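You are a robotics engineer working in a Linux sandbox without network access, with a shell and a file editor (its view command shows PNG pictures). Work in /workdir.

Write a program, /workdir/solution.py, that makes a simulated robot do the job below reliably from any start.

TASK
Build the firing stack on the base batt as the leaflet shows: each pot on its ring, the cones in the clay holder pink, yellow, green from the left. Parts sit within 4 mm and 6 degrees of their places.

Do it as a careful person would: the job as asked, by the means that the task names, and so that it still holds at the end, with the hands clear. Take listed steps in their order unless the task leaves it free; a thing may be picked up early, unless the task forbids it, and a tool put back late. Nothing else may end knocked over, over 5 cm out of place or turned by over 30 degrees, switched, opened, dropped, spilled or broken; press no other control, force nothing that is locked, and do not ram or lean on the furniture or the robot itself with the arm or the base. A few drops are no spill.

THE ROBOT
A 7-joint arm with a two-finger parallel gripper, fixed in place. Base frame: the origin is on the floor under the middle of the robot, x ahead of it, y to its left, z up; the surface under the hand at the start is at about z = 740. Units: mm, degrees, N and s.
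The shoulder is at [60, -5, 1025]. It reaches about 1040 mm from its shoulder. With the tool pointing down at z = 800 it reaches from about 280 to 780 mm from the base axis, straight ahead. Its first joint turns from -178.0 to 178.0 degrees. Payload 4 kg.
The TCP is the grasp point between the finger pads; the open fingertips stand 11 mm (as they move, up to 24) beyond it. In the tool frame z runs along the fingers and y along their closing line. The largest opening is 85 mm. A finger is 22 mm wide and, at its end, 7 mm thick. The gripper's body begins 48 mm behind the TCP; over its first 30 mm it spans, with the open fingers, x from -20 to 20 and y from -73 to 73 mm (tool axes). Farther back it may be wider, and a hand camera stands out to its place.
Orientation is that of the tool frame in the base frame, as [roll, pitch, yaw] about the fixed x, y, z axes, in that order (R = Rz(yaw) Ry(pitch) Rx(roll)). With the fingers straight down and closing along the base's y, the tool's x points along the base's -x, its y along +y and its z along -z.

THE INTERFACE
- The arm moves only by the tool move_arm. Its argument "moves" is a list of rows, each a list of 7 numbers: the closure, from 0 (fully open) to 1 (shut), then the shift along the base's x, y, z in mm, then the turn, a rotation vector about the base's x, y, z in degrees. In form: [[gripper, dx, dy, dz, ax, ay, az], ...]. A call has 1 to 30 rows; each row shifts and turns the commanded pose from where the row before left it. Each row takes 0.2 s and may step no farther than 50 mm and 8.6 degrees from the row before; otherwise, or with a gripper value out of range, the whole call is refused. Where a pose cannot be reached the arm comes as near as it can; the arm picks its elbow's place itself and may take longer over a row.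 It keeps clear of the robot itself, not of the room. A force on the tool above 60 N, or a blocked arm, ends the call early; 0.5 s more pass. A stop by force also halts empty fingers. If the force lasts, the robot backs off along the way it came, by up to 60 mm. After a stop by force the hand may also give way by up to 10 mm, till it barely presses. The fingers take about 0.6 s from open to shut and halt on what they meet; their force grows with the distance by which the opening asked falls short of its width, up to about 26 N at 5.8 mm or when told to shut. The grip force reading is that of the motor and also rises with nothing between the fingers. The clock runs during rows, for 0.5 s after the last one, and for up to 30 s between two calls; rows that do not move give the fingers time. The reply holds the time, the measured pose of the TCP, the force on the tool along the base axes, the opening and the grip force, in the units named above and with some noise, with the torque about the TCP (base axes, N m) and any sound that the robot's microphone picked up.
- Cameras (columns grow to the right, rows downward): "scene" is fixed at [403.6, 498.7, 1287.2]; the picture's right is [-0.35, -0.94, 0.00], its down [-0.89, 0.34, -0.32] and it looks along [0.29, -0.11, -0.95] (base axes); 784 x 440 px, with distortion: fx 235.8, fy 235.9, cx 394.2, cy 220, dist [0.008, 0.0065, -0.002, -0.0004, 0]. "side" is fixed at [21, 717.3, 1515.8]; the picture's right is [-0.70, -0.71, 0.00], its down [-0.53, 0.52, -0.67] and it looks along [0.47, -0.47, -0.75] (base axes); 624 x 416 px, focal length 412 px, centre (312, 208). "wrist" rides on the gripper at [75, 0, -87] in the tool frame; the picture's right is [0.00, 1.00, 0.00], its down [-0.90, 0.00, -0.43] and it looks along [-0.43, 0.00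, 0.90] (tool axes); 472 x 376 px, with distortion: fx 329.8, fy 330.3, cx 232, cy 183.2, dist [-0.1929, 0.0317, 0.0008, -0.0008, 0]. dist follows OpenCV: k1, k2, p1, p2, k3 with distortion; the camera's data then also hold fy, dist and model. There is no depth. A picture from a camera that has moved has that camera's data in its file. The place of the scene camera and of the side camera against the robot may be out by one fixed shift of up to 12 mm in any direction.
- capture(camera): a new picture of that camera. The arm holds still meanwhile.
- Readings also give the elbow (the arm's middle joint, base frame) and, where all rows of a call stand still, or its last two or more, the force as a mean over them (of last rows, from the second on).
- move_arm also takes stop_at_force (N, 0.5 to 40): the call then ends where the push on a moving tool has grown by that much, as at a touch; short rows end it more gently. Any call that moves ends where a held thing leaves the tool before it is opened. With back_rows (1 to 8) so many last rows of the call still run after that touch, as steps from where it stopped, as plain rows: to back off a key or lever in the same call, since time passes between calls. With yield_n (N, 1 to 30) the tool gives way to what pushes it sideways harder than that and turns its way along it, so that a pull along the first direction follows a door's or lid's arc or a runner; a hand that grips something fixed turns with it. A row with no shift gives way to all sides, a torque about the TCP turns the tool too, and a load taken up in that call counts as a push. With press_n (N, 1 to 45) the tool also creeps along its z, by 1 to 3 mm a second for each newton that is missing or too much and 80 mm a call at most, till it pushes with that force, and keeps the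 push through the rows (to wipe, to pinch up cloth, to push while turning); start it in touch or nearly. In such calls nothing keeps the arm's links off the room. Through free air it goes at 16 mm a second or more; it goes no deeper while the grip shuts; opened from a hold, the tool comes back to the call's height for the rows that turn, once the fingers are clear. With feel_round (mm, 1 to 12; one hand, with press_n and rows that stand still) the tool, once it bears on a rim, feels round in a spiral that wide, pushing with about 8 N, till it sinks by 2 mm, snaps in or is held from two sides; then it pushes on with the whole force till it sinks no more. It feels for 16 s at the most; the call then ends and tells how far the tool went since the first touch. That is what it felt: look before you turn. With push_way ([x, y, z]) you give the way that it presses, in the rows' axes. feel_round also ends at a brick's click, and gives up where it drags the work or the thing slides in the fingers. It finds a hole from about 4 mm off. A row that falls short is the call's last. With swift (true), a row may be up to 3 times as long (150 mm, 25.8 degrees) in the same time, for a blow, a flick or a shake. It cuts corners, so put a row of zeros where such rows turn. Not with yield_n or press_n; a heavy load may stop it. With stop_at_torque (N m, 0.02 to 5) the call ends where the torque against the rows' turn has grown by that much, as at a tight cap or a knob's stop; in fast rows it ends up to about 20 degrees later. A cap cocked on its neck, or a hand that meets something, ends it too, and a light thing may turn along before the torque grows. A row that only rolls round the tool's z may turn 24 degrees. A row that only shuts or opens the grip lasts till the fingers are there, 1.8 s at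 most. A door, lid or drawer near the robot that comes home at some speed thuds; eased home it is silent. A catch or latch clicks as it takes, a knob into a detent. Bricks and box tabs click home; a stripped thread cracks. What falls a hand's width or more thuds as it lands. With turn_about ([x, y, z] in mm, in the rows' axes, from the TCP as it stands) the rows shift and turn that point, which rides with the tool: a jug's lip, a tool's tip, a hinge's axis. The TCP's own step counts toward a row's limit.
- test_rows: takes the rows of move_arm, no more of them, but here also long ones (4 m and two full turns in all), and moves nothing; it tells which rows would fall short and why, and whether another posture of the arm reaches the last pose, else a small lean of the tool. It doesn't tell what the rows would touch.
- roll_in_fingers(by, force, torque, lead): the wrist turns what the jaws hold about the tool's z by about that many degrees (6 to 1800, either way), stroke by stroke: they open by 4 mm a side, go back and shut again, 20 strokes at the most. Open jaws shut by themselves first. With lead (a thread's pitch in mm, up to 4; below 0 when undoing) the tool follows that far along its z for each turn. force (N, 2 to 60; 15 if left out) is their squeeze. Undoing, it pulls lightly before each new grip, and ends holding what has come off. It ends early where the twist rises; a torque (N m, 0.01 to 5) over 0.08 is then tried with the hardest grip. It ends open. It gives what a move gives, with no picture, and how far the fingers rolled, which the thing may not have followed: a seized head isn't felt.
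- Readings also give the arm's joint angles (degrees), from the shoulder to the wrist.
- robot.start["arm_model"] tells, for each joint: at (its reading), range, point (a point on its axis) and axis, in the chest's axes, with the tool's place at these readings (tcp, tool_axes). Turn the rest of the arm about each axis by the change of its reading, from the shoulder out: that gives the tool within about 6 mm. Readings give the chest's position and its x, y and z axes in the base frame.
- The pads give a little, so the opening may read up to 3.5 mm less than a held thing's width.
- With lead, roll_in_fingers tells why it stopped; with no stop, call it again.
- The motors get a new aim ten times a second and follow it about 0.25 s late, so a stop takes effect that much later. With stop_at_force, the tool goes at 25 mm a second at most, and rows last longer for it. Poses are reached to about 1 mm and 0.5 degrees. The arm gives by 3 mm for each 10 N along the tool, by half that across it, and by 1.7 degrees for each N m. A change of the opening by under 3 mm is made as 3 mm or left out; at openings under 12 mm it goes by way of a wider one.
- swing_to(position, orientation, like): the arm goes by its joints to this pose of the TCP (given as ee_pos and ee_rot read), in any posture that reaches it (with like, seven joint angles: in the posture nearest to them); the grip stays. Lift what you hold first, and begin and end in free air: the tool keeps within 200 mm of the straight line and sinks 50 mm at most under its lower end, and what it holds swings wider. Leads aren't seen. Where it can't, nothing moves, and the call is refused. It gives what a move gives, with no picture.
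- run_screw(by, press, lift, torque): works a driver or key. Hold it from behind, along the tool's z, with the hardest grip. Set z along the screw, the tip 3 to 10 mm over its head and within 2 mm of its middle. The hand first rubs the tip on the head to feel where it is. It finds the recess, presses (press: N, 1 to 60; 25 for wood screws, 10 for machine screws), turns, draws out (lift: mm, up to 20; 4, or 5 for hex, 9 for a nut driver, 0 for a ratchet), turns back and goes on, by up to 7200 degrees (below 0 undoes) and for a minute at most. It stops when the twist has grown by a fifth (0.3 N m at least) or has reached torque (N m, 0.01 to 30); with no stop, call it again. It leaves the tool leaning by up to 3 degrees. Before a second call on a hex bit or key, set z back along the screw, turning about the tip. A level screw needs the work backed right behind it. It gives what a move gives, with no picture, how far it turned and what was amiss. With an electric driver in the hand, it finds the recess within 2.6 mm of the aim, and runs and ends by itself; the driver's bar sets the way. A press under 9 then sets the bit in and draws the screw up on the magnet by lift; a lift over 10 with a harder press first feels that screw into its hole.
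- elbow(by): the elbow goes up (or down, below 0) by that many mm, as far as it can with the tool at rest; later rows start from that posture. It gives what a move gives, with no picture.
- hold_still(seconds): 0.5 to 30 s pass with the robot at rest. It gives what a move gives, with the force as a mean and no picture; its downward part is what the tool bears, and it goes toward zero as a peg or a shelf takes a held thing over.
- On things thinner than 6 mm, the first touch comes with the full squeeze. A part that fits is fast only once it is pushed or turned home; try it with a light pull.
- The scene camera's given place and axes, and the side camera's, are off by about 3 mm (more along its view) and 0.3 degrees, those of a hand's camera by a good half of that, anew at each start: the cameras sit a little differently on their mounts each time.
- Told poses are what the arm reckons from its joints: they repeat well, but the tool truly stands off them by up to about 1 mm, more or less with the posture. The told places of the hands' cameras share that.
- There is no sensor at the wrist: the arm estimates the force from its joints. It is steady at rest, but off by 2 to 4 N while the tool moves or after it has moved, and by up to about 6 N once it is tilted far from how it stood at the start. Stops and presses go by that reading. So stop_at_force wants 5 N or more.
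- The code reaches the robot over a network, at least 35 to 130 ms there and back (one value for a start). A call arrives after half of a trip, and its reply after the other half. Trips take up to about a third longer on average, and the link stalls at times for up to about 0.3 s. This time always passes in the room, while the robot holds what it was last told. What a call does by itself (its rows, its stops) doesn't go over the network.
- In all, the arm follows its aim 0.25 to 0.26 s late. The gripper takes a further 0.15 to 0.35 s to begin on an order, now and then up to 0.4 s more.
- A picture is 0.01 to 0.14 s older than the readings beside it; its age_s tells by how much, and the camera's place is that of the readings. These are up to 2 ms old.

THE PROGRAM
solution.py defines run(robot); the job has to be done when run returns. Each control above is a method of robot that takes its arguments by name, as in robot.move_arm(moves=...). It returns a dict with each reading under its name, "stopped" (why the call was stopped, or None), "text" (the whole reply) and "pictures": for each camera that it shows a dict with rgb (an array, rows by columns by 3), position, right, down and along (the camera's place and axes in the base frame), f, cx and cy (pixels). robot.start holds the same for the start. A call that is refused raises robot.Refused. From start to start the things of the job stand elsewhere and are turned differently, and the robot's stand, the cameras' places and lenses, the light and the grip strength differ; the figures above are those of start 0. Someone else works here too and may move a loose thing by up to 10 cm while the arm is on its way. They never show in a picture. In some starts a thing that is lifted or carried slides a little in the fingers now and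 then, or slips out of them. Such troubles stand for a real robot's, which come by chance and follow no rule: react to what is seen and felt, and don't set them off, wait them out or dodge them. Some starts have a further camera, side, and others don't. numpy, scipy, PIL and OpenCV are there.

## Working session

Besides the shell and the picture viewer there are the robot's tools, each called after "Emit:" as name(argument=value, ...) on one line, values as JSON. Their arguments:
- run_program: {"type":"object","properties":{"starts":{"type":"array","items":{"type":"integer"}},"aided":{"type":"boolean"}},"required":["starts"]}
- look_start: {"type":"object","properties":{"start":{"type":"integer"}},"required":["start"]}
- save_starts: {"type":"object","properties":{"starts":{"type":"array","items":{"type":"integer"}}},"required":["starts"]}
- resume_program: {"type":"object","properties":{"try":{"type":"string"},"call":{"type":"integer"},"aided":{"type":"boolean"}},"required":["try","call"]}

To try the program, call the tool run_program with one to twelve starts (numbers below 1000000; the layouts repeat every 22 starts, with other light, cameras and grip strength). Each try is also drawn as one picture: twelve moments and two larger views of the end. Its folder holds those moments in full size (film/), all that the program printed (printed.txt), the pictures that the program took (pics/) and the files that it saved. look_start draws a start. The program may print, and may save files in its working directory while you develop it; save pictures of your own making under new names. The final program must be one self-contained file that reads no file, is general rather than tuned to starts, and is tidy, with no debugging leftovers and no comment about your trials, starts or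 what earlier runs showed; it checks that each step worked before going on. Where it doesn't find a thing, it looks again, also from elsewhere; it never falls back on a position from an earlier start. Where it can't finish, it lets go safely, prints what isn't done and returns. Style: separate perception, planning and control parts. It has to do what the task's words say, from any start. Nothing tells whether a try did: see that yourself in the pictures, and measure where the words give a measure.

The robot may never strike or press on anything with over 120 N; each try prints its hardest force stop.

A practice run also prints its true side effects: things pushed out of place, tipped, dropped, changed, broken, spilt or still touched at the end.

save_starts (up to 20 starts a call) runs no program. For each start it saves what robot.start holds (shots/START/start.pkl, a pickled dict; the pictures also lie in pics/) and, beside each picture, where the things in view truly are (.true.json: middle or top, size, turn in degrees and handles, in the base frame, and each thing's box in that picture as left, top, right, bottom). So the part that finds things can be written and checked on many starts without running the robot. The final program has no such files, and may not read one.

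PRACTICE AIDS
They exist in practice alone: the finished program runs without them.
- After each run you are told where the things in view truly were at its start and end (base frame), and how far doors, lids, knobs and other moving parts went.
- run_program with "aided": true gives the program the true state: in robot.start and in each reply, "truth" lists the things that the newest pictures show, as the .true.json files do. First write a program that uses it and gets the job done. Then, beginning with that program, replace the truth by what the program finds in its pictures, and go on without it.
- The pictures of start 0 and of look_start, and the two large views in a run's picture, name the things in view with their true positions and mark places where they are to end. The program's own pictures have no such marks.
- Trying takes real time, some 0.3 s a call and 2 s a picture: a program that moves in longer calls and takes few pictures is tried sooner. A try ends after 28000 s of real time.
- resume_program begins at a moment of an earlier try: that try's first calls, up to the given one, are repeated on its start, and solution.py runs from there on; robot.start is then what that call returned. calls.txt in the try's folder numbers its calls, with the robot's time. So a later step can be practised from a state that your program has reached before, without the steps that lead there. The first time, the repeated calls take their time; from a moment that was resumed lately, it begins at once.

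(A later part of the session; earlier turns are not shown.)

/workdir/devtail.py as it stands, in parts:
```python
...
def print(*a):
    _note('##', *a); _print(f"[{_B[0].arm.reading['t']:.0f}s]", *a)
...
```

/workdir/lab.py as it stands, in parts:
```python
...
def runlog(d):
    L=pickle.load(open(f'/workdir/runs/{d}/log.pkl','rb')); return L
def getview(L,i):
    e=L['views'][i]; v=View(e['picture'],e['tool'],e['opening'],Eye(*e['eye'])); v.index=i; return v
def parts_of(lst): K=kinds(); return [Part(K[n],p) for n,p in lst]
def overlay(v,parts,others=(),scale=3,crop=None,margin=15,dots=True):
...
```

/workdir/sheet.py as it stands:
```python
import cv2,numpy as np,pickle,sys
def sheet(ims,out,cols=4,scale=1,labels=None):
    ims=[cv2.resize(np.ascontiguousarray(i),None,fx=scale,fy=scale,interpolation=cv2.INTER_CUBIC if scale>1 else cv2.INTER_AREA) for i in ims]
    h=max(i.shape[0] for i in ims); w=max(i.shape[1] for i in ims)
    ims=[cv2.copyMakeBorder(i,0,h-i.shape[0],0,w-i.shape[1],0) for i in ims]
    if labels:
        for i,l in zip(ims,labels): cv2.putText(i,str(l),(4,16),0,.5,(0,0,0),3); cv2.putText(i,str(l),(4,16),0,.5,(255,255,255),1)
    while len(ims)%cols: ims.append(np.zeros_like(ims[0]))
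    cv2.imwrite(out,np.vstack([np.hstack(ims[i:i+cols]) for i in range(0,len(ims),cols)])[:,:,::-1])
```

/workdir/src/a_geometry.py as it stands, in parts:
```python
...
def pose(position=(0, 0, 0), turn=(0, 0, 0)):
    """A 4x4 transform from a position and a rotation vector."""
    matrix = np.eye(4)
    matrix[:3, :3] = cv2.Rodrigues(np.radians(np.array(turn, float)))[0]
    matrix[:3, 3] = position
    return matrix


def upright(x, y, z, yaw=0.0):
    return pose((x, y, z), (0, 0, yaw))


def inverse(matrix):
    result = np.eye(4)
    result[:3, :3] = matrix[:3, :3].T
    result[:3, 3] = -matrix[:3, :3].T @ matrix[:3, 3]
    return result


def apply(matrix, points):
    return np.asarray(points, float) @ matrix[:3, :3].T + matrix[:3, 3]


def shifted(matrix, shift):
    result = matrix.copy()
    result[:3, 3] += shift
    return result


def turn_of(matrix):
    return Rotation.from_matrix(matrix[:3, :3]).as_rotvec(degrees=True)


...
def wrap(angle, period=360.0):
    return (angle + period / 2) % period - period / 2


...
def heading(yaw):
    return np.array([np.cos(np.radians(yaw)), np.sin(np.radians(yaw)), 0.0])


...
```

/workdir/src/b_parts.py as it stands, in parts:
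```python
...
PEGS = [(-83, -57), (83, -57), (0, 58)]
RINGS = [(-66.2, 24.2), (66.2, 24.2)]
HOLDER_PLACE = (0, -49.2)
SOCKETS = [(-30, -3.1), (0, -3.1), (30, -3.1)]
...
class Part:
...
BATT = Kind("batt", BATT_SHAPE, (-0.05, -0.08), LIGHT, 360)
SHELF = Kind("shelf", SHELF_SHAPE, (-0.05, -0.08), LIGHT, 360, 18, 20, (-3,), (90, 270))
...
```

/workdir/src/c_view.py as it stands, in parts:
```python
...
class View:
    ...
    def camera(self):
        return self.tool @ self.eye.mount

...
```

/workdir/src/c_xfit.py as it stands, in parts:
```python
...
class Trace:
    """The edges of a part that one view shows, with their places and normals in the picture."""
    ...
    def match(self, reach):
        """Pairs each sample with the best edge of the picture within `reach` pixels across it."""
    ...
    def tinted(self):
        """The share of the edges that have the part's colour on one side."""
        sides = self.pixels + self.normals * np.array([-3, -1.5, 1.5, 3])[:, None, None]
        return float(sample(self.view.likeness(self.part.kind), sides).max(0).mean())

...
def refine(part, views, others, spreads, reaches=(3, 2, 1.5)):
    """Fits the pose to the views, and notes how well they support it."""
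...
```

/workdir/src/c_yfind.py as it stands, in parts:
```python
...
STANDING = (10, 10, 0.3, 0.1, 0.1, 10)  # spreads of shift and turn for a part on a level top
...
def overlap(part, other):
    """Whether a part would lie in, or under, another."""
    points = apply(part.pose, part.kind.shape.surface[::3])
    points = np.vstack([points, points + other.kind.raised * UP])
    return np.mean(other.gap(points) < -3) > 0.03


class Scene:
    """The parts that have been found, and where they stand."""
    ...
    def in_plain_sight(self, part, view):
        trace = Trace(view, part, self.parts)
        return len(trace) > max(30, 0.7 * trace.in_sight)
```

View /workdir/runs/012_start7/film.png

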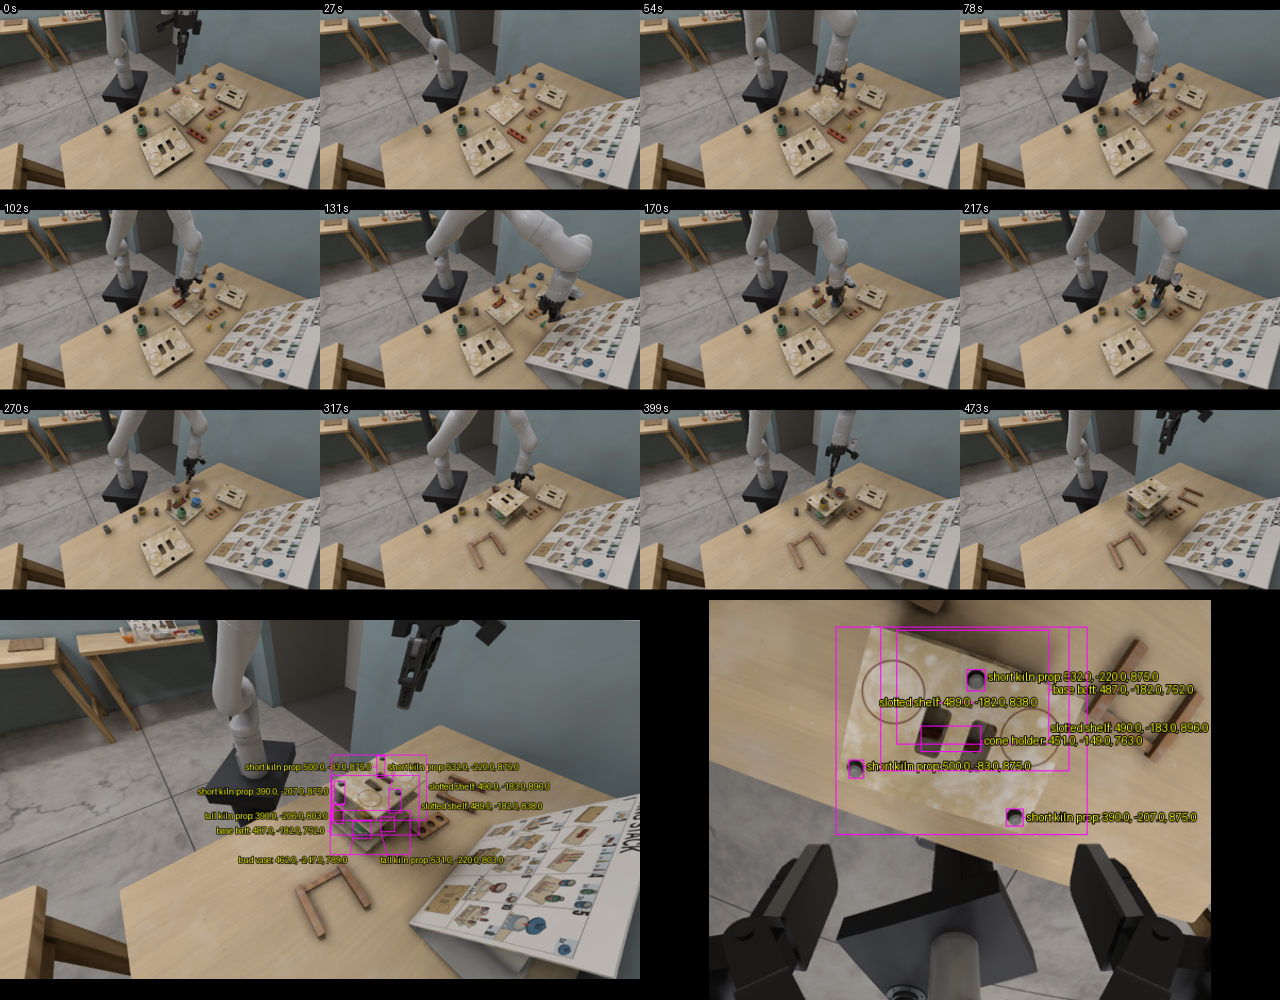

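```bash
cd /workdir && cat runs/012_start2/printed.txt | cut -c1-200 | head -5; cat > ev.py <<'EOF'
from lab import *
NAMES={'tall kiln prop':[(*p,63) for p in PEGS],'short kiln prop':[(*p,135) for p in PEGS],'slotted shelf':[(0,0,98),(0,0,156)],'cone holder':[(*HOLDER_PLACE,23)],'salt jar':[(*RINGS[0],37)],'salt jar lid':[(*RINGS[0],64)],'bud vase':[(*RINGS[1],49)],'firing cone':[(x,y+HOLDER_PLACE[1],50) for x,y in SOCKETS]}
def errors(truth):
    b=[t for t in truth if t['name']=='base batt'][0]; B=upright(*b['centre'][:2],740,b['yaw']); out={}
    for t in truth:
        if t['name'] in NAMES:
            c=np.array(t['centre'],float)
            if t['name']=='firing cone': c=c-2.75*heading(t['yaw']+90)
            p=apply(inverse(B),c); E=p-np.array(NAMES[t['name']]); i=np.linalg.norm(E,axis=1).argmin()
            yaw=wrap(t['yaw']-b['yaw'],120 if 'cone'==t['name'][-4:] else 360) if t['name'] in('slotted shelf','cone holder','firing cone') else 0
            out[t['name'].split()[0][:5]+t['name'].split()[-1][:4]+str(i)]=np.array([*E[i],yaw,t['tilt']])
    return out
if __name__=='__main__':
    A={}
    for d in sorted(sum([glob.glob(f'runs/{a}*') for a in sys.argv[1:] if a!='-m'],[])):
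        L=runlog(d[5:]); tr=[v['truth'] for v in L['views'] if v['truth']]
        if not tr: continue
        e=errors(tr[-1]); w=sorted(e,key=lambda k:-np.linalg.norm(e[k][:3]))[:3]
        print(d[5:],len(e),' '.join(f'{k}{np.round(e[k][:3],1)}' for k in w),'yaw',max(abs(v[3]) for v in e.values()),'tilt',max(v[4] for v in e.values()))
        for k in e:
            if np.linalg.norm(e[k][:3])<6: A.setdefault(k,[]).append(e[k])
    if '-m' in sys.argv:
        for k in sorted(A): print(k,np.mean(A[k],0)[:4],np.std(A[k],0)[:2])
EOF
python3 ev.py 012 -m; grep -h "seat\|sits_right" runs/012_start7/notes.txt | cut -c13-100 | tail -24
```

```text
[64s] holder: the fingers missed the cone holder
[494s] The stack is built.
012_start10 15 slottshel1[-1.  2.  0.] firincone0[0.4 1.7 0. ] firincone1[0.  1.6 0. ] yaw 0.0 tilt 0.0
012_start11 15 firincone2[1.9 0.1 0. ] firincone0[1.3 0.1 0. ] firincone1[ 1.3 -0.3  0. ] yaw 1.0 tilt 0.0
012_start2 15 slottshel1[-1.  2.  0.] shortprop0[0.9 0.6 0. ] firincone0[ 0.8 -0.2  0. ] yaw 0.0 tilt 0.0
012_start3 15 budvase0[-0.3 -1.6  0. ] tallprop0[-0.2 -1.   0. ] slottshel1[-0.6  0.8  0. ] yaw 1.0 tilt 0.0
012_start4 15 firincone1[0.8 2.2 0. ] shortprop0[-0.4  1.8  0. ] firincone2[1.1 1.5 0. ] yaw 1.0 tilt 0.0
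012_start5 15 firincone1[0.3 2.5 0. ] saltlid0[-0.9  2.2  0. ] slottshel1[-0.9  2.  -0. ] yaw 1.0 tilt 0.0
012_start6 15 shortprop0[0.5 2.8 0. ] saltlid0[0.1 2.3 0. ] firincone2[0.6 1.6 0. ] yaw 1.0 tilt 0.0
012_start7 15 slottshel1[-1.2  2.9  0. ] slottshel0[-1.3  1.5  0. ] shortprop0[-0.2  1.9  0. ] yaw 1.0 tilt 0.0
budvase0 [-0.22 -0.17  0.    0.  ] [0.64 0.73]
conehold0 [0.03 0.72 0.   0.  ] [0.62 0.56]
firincone0 [ 0.59  0.66  0.   -0.38] [0.57 0.74]
firincone1 [0.24 1.06 0.   0.12] [0.7  0.97]
firincone2 [0.39 1.01 0.   0.12] [0.8  0.69]
saltjar0 [-0.03  0.68  0.    0.  ] [0.41 0.58]
saltlid0 [-0.15  1.1   0.    0.  ] [0.51 0.67]
shortprop0 [ 0.41  1.02 -0.    0.  ] [0.53 1.06]
shortprop1 [-0.17  0.42 -0.    0.  ] [0.53 0.42]
shortprop2 [-0.28  0.63 -0.    0.  ] [0.41 0.5 ]
slottshel0 [-0.34  0.19  0.    0.  ] [0.59 0.5 ]
slottshel1 [-0.79  1.39 -0.    0.  ] [0.46 0.99]
tallprop0 [0.12 0.31 0.   0.  ] [0.47 0.68]
tallprop1 [-0.53 -0.05  0.    0.  ] [0.68 0.39]
tallprop2 [-0.36  0.35  0.    0.  ] [0.38 0.49]
seat True lid (0.2 0.8 0.1)(0.1 -0.0 0.0)
sits_right True lid (-0.6 0.7 0.2)(0.0 0.1 -0.0)
seat True left tall prop (0.5 0.4 0.7)(0.0 0.1 -0.0)
sits_right True left tall prop (0.5 0.2 1.3)(0.1 -0.2 0.0)
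seat True right tall prop (-0.2 0.5 1.0)(0.3 -0.1 0.0)
sits_right True right tall prop (-0.5 -0.0 1.1)(0.1 -0.0 0.0)
seat True back tall prop (-0.0 0.2 -0.2)(0.1 0.2 -0.0)
sits_right True back tall prop (0.0 0.0 0.9)(0.1 -0.2 0.0)
seat True lower shelf (-0.2 0.5 0.6)(-0.0 -0.1 0.1)
sits_right True lower shelf (-0.4 0.9 0.8)(-0.2 -0.0 -0.2)
seat True dish (0.6 -0.2 0.7)(0.1 -0.1 0.0)
sits_right True dish (0.2 -0.7 0.5)(0.1 -0.2 0.0)
seat True cup (-0.1 -0.2 -0.4)(0.2 -0.2 0.0)
sits_right True cup (-0.4 -0.6 -0.3)(-0.3 -0.1 -0.0)
seat True bowl (1.0 0.2 0.1)(0.0 -0.0 0.0)
sits_right True bowl (1.4 -0.1 0.0)(-0.2 -0.2 -0.0)
seat True left short prop (0.1 -0.1 -1.0)(0.3 -0.0 0.0)
sits_right True left short prop (0.7 -0.8 -0.1)(0.0 -0.0 0.0)
seat True right short prop (-0.3 0.4 -1.3)(-0.1 0.1 0.0)
sits_right True right short prop (-0.6 -0.1 -0.3)(-0.1 0.0 0.0)
seat True back short prop (-0.5 -0.7 -0.7)(-0.3 -0.0 -0.0)
sits_right True back short prop (-0.9 -1.1 0.3)(-0.0 0.1 0.0)
seat True top shelf (0.1 0.5 -0.3)(0.0 -0.1 -0.2)
sits_right True top shelf (0.3 0.4 0.1)(0.1 -0.0 -0.2)
```

```bash
cd /workdir && cat > t9.py <<'EOF'
from lab import *
L=runlog('012_start11')
P=parts_of(L['views'][14]['parts']); P=parts_of(L['views'][15]['parts'])
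print([(p.kind.name,p.pose[:2,3].round()) for p in P if 'short' in p.kind.name])
ims=[overlay(getview(L,i),P,P,scale=1,crop='all') for i in range(12)]
sheet(ims,'v/a.png',4,.7,range(12))
EOF
python3 t9.py
```

```text
[('short prop', array([ 493., -123.])), ('short prop', array([ 524., -191.])), ('short prop', array([-156.,  633.]))]
```

View /workdir/v/a.png

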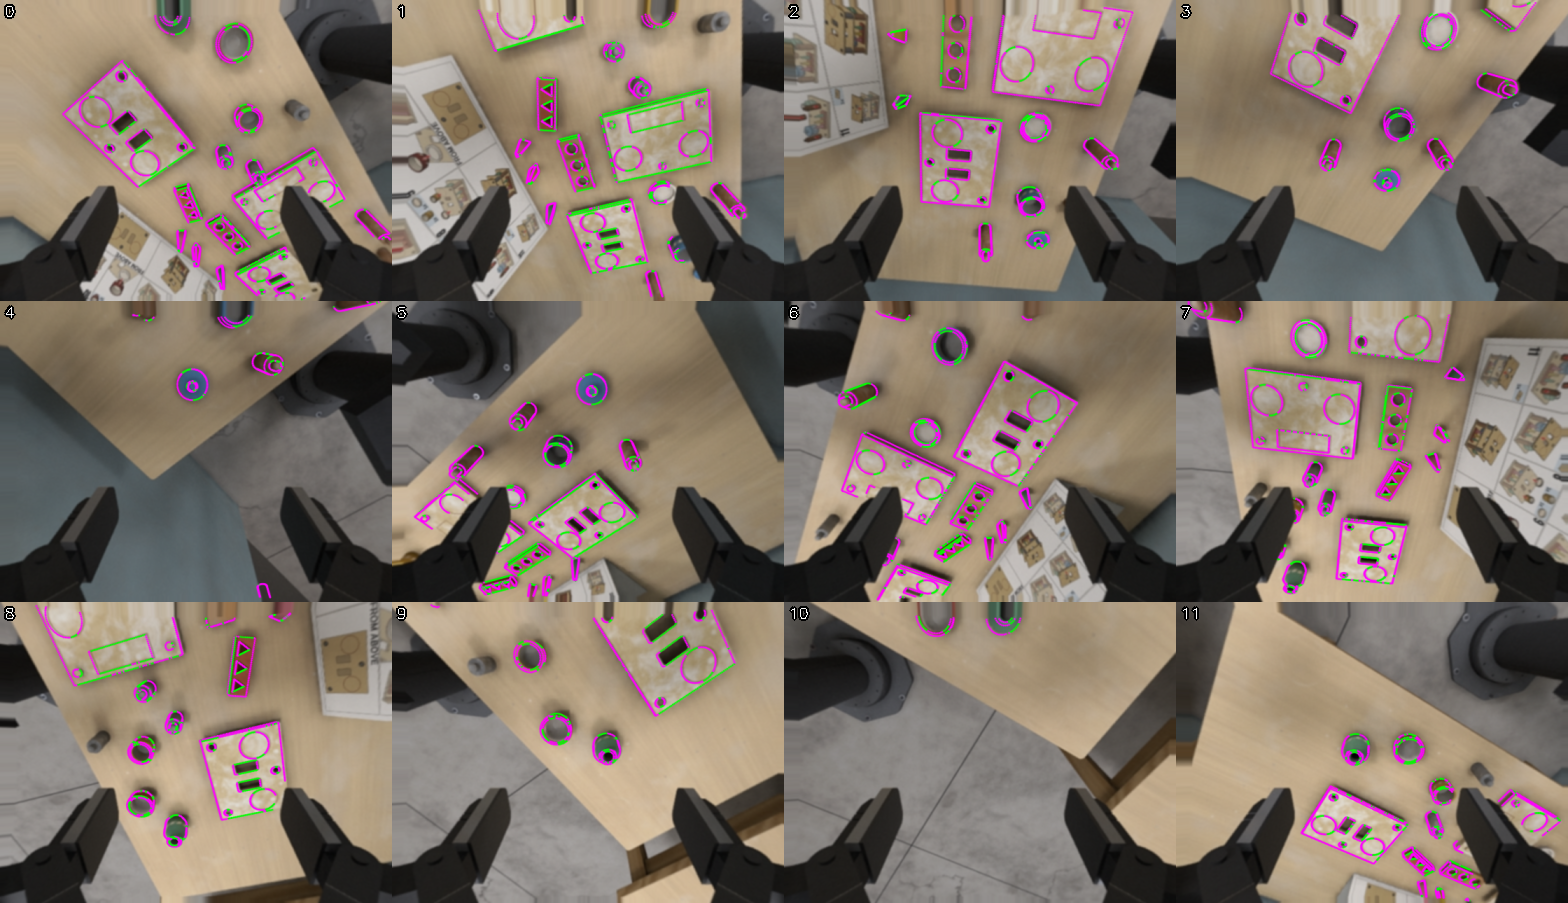

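```bash
cd /workdir && cat > tl.py <<'EOF'
"events: slides in the fingers (from sight tracks), setbacks, refinds"
from lab import *
for d in sorted(sum([glob.glob(f'runs/{a}*') for a in sys.argv[1:]],[])):
    L=runlog(d[5:]); out=[]
    for t in L['tracks']:
        D=inverse(t['before'])@t['after']; s=np.linalg.norm(t['after'][:3,3]-t['before'][:3,3]); a=np.linalg.norm(turn_of(D))
        if t['by'] in('sight','take') and (s>2.5 or a>2.5): out.append(f"v{t['view']} {t['by']} {t['kind']} {np.round(t['after'][:3,3]-t['before'][:3,3],1)} {np.round(turn_of(D),1)} s{t['support']:.2f}")
    print(d[5:],'; '.join(out))
EOF
python3 tl.py 012; python3 - <<'EOF'
import sys; sys.argv=['x']
from lab import *
for d,name in (('012_start10','bud vase'),('012_start2','cone holder')):
    L=runlog(d); last=None
    for i,v in enumerate(L['views'][:46]):
        c=[t for t in v['truth'] or [] if t['name']==name]
        if c and (c[0]['centre']!=last or i in (13,40,41,42)): print(d,i,v['t'],v['by'],c[0]['centre'],c[0]['yaw'],'tool',v['tool'][:3,3].round()); last=c[0]['centre']
L=runlog('012_start5')
for m in L['moves']:
    if 355<m['reading']['t']<361: print(m['reading']['t'],m['n'],m['tool'][:3,3].round(),m['reading']['width'],m['reading']['text'][:260].replace('\n','|'))
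EOF
```

```text
012_start10 
012_start11 
012_start2 
012_start3 
012_start4 
012_start5 v32 sight green cone [ 0.8 -0.4  0. ] [-0.1  0.9 -3.7] s0.90
012_start6 
012_start7 v106 sight shelf [-0.1  0.2 -2.6] [-0.4 -0.1 -0. ] s0.66
012_start10 0 1.6 sweep [-158.0, -412.0, 773.0] 129.0 tool [  33. -539. 1090.]
012_start10 13 37.9 sweep [-158.0, -412.0, 773.0] 129.0 tool [-166. -490. 1090.]
012_start10 40 167.6 sight [-158.0, -412.0, 773.0] 129.0 tool [ 328. -459.  793.]
012_start10 41 173.1 build [-158.0, -412.0, 773.0] 129.0 tool [ 328. -458.  854.]
012_start10 42 176.7 approach [-222.0, -474.0, 773.0] 129.0 tool [-158. -411.  848.]
012_start2 0 1.8 sweep [647.0, -496.0, 747.0] -40.0 tool [ 139. -534. 1089.]
012_start2 13 55.3 approach [647.0, -496.0, 747.0] -40.0 tool [ 635. -484.  832.]
012_start2 14 64.8 approach [708.0, -483.0, 747.0] -48.0 tool [ 634. -484.  833.]
012_start2 19 87.8 sight [524.0, -271.0, 791.0] -142.0 tool [ 532. -264.  813.]
012_start2 20 89.9 sight [524.0, -270.0, 766.0] -142.0 tool [ 533. -264.  788.]
012_start2 21 95.3 build [525.0, -270.0, 763.0] -142.0 tool [ 560. -242.  839.]
012_start2 40 182.5 sight [525.0, -270.0, 763.0] -142.0 tool [ 621. -287.  794.]
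012_start2 41 188.0 build [525.0, -270.0, 763.0] -142.0 tool [ 622. -286.  856.]
012_start2 42 191.8 approach [525.0, -270.0, 763.0] -142.0 tool [ 285. -611.  848.]
356.2 1 [-147. -598.  776.] 54.0 t: 356.2|ee_pos: [-146.6, -598.5, 776.2]|ee_rot: [-179.8, 0.0, -105.1]|ft_force: [0.5, -1.3, 0.0]|mean force: [0.53, -1.32, -0.06]|torque: [0.47, 0.16, 0.04]|width: 54.0|gripper_force: 21.1|joint angles: [-118.0, 60.9, -20.9, 60.3, 20.5, 62.0, -7.5]|elbow: [-1
357.9 5 [-147. -599.  804.] 54.0 t: 357.9|ee_pos: [-146.6, -599.3, 804.2]|ee_rot: [-179.8, 0.0, -105.0]|ft_force: [0.1, -0.6, -3.4]|torque: [0.28, -0.1, -0.27]|width: 54.0|gripper_force: 20.6|joint angles: [-118.6, 59.2, -22.7, 59.0, 21.2, 65.4, -7.7]|elbow: [-116.9, -314.0, 1241.9]|joints al
360.1 22 [-147. -599.  936.] 0.0 t: 360.1|ee_pos: [-147.4, -598.8, 935.7]|ee_rot: [179.9, -0.1, -105.1]|ft_force: [0.0, -0.3, -1.5]|torque: [0.33, 0.03, -0.17]|width: 0.0|gripper_force: 15.7|joint angles: [-117.8, 52.3, -24.3, 48.4, 19.3, 82.4, -5.3]|elbow: [-100.1, -289.9, 1283.9]|joints all
```

```bash
cd /workdir && python3 - <<'EOF'
import glob,re,collections
D=collections.defaultdict(list)
for f in glob.glob('runs/012*/notes.txt'):
    rows=[re.match(r'\s*[\d.]+ v(\d+)\s+track (\w+) (.*) (ok|LOST) s([\d.]+) c([\d.]+)',l) for l in open(f)]
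    cur=None
    for m in rows:
        if not m: continue
        if m[2]=='approach': cur=m[3]
        if m[3]==cur and float(m[5])>0.1: D[m[3]].append((m[2],float(m[5]),float(m[6])))
for k,v in D.items():
    print(f'{k:12s}',' | '.join(f"{by} s{min(s for b,s,c in v if b==by):.2f} c{min(c for b,s,c in v if b==by):.2f}" for by in ('approach','take','sight','build')))
EOF
python3 - <<'EOF'
import sys; sys.argv=['x']
from lab import *
L=runlog('012_start6'); print(L['start']['arm_model']['range'])
ims=[]
for d,i in (('012_start6',85),('012_start6',86),('012_start7',107),('012_start7',106),('012_start7',90),('012_start7',34)):
    L=runlog(d); P=parts_of(L['views'][i]['parts']); ims.append(overlay(getview(L,i),P,P,scale=1,crop='all'))
sheet(ims,'v/a.png',3)
EOF
```

```text
cone holder  approach s0.78 c0.94 | take s0.74 c0.77 | sight s0.75 c0.75 | build s0.85 c0.94
pink cone    approach s0.60 c0.65 | take s0.44 c0.40 | sight s0.51 c0.42 | build s0.48 c0.76
yellow cone  approach s0.43 c0.85 | take s0.51 c0.34 | sight s0.69 c0.46 | build s0.66 c0.78
green cone   approach s0.51 c0.70 | take s0.44 c0.13 | sight s0.61 c0.28 | build s0.79 c0.72
jar          approach s0.77 c0.85 | take s0.40 c0.79 | sight s0.43 c0.88 | build s0.71 c0.92
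vase         approach s0.59 c0.90 | take s0.41 c0.43 | sight s0.49 c0.56 | build s0.59 c0.92
lid          approach s0.54 c0.98 | take s0.38 c0.78 | sight s0.46 c0.73 | build s0.55 c0.99
tall prop    approach s0.54 c0.46 | take s0.42 c0.28 | sight s0.47 c0.28 | build s0.47 c0.59
shelf        approach s0.80 c0.53 | take s0.72 c0.39 | sight s0.63 c0.04 | build s0.59 c0.02
dish         approach s0.74 c0.94 | take s0.65 c0.82 | sight s0.69 c0.71 | build s0.75 c0.93
cup          approach s0.77 c0.91 | take s0.53 c0.79 | sight s0.50 c0.86 | build s0.75 c0.92
bowl         approach s0.71 c0.84 | take s0.56 c0.58 | sight s0.58 c0.47 | build s0.75 c0.87
short prop   approach s0.46 c0.67 | take s0.41 c0.32 | sight s0.39 c0.42 | build s0.61 c0.85
[[-175.0, 175.0], [-126.0, 126.0], [-175.0, 175.0], [2.0, 145.0], [-175.0, 175.0], [-117.0, 117.0], [-175.0, 175.0]]
```

View /workdir/v/a.png

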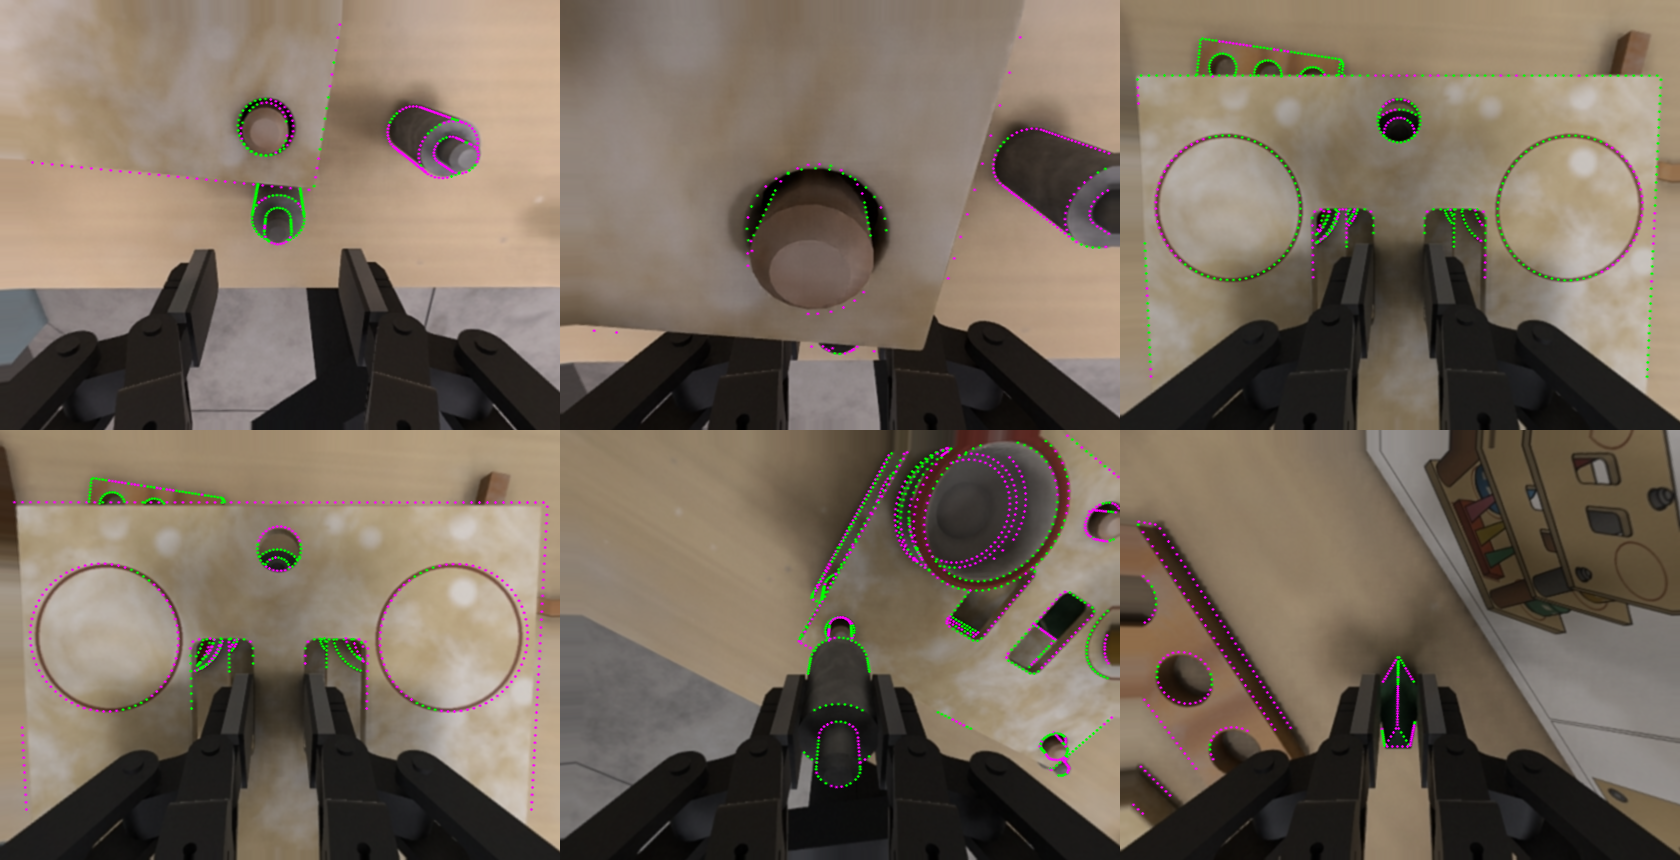

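```bash
cd /workdir && cat > t10.py <<'EOF'
from lab import *
import collections
D=collections.defaultdict(list); rng=np.random.default_rng(0); N=collections.defaultdict(list)
for d in sys.argv[1:]:
    L=runlog(d)
    for i,e in enumerate(L['views']):
        if e['by']!='approach': continue
        v=getview(L,i); S=Scene(); S.parts=parts_of(e['parts'])
        for p in S.parts:
            if p.pose[2,3]>742 and p.kind is not SHELF or p.pose[2,3]>770 or p.kind is BATT: continue
            if np.linalg.norm(p.middle-v.camera[:3,3])>330 or not S.in_plain_sight(p,v): continue
            o=[q for q in S.parts if q is not p]
            q=refine(Part(p.kind,p.pose),[v],o,STANDING,(5,3,2)); t=Trace(v,q,o)
            D[p.kind.name].append((round(q.support,2),round(t.tinted(),2),d[4:],i))
            a=rng.uniform(0,360); q=Part(p.kind,shifted(p.pose,heading(a)*rng.uniform(30,90)))
            if S.in_plain_sight(q,v) and not any(overlap(q,x) for x in o):
                refine(q,[v],o,STANDING,(5,3,2)); N[p.kind.name].append(round(q.support,2))
for k in D: print(k,len(D[k]),sorted(D[k])[:3],'| moved',sorted(N[k])[-3:])
EOF
python3 t10.py 012_start2 012_start3 012_start4 012_start5 > a.txt & python3 t10.py 012_start6 012_start7 012_start10 012_start11 > b.txt; wait; cat a.txt b.txt
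```

```text
cone holder 6 [(0.01, 0.0, 'start2', 14), (0.78, 0.94, 'start2', 17), (0.84, 0.94, 'start2', 13)] | moved [0.01, 0.03, 0.06]
pink cone 6 [(0.53, 0.97, 'start4', 15), (0.59, 0.94, 'start2', 22), (0.66, 0.79, 'start5', 20)] | moved [0.1, 0.1, 0.22]
green cone 8 [(0.55, 0.87, 'start2', 32), (0.63, 0.75, 'start4', 25), (0.64, 0.7, 'start5', 30)] | moved [0.01, 0.01, 0.15]
cone rack 7 [(0.55, 0.66, 'start3', 27), (0.62, 0.72, 'start3', 32), (0.65, 0.76, 'start5', 30)] | moved [0.1, 0.11, 0.2]
yellow cone 5 [(0.43, 0.96, 'start2', 27), (0.7, 0.92, 'start5', 25), (0.71, 0.95, 'start3', 22)] | moved [0.08, 0.08, 0.11]
lid 7 [(0.4, 0.99, 'start4', 35), (0.54, 1.0, 'start3', 47), (0.55, 1.0, 'start3', 37)] | moved [0.04, 0.05, 0.05]
jar 4 [(0.77, 0.9, 'start3', 37), (0.77, 0.9, 'start4', 35), (0.78, 0.89, 'start2', 37)] | moved [0.02, 0.03, 0.05]
dish 7 [(0.72, 1.0, 'start3', 62), (0.74, 0.89, 'start5', 60), (0.75, 0.87, 'start2', 37)] | moved [0.03, 0.05, 0.05]
tall prop 17 [(0.51, 0.8, 'start4', 45), (0.54, 0.69, 'start2', 47), (0.58, 0.78, 'start5', 60)] | moved [0.03, 0.06, 0.1]
vase 4 [(0.65, 0.94, 'start4', 40), (0.66, 0.93, 'start5', 40), (0.67, 0.92, 'start3', 42)] | moved [0.0, 0.01, 0.03]
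short prop 24 [(0.37, 0.99, 'start3', 82), (0.4, 0.91, 'start3', 17), (0.62, 0.81, 'start3', 97)] | moved [0.06, 0.06, 0.06]
bowl 9 [(0.73, 0.88, 'start3', 82), (0.8, 0.89, 'start4', 80), (0.8, 0.9, 'start3', 77)] | moved [0.09, 0.09, 0.11]
shelf 8 [(0.81, 0.55, 'start3', 102), (0.82, 0.54, 'start3', 67), (0.84, 0.59, 'start5', 65)] | moved [0.05, 0.09, 0.16]
cup 6 [(0.79, 0.9, 'start4', 50), (0.79, 0.93, 'start2', 77), (0.8, 0.93, 'start5', 75)] | moved [0.07, 0.08, 0.14]
cone holder 4 [(0.85, 0.95, 'start7', 17), (0.9, 0.99, 'start11', 15), (0.93, 0.96, 'start6', 15)] | moved [0.02, 0.09, 0.24]
pink cone 5 [(0.45, 0.95, 'start6', 15), (0.65, 0.89, 'start11', 20), (0.68, 0.65, 'start7', 22)] | moved [0.0, 0.0, 0.09]
green cone 8 [(0.51, 0.85, 'start7', 33), (0.57, 0.84, 'start7', 32), (0.73, 0.9, 'start10', 32)] | moved [0.21, 0.26, 0.32]
yellow cone 6 [(0.71, 0.95, 'start6', 25), (0.79, 0.94, 'start10', 27), (0.85, 0.97, 'start7', 17)] | moved [0.0, 0.06, 0.23]
cone rack 8 [(0.59, 0.64, 'start7', 22), (0.6, 0.6, 'start7', 32), (0.62, 0.63, 'start7', 33)] | moved [0.03, 0.03]
lid 6 [(0.57, 1.0, 'start6', 35), (0.58, 0.99, 'start7', 48), (0.58, 1.0, 'start10', 50)] | moved [0.02, 0.05]
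jar 4 [(0.8, 0.91, 'start11', 35), (0.85, 0.85, 'start6', 35), (0.85, 0.9, 'start10', 37)] | moved [0.0, 0.04]
dish 11 [(0.49, 0.8, 'start6', 50), (0.64, 0.79, 'start11', 35), (0.73, 0.94, 'start7', 63)] | moved [0.02, 0.05, 0.06]
tall prop 17 [(0.48, 0.79, 'start6', 35), (0.53, 0.75, 'start6', 35), (0.54, 0.8, 'start10', 60)] | moved [0.08, 0.09, 0.14]
vase 5 [(0.0, 0.0, 'start10', 42), (0.58, 0.92, 'start6', 40), (0.6, 0.9, 'start7', 43)] | moved [0.01, 0.01, 0.07]
short prop 26 [(0.01, 0.0, 'start11', 95), (0.06, 0.0, 'start11', 103), (0.09, 0.74, 'start11', 98)] | moved [0.11, 0.11, 0.13]
cup 7 [(0.78, 0.91, 'start6', 75), (0.79, 0.91, 'start7', 78), (0.8, 0.83, 'start10', 55)] | moved [0.02, 0.04, 0.12]
shelf 8 [(0.82, 0.56, 'start11', 125), (0.83, 0.54, 'start11', 65), (0.85, 0.54, 'start6', 65)] | moved []
bowl 7 [(0.79, 0.7, 'start7', 53), (0.8, 0.91, 'start11', 80), (0.83, 0.82, 'start11', 40)] | moved [0.05, 0.06, 0.09]
```

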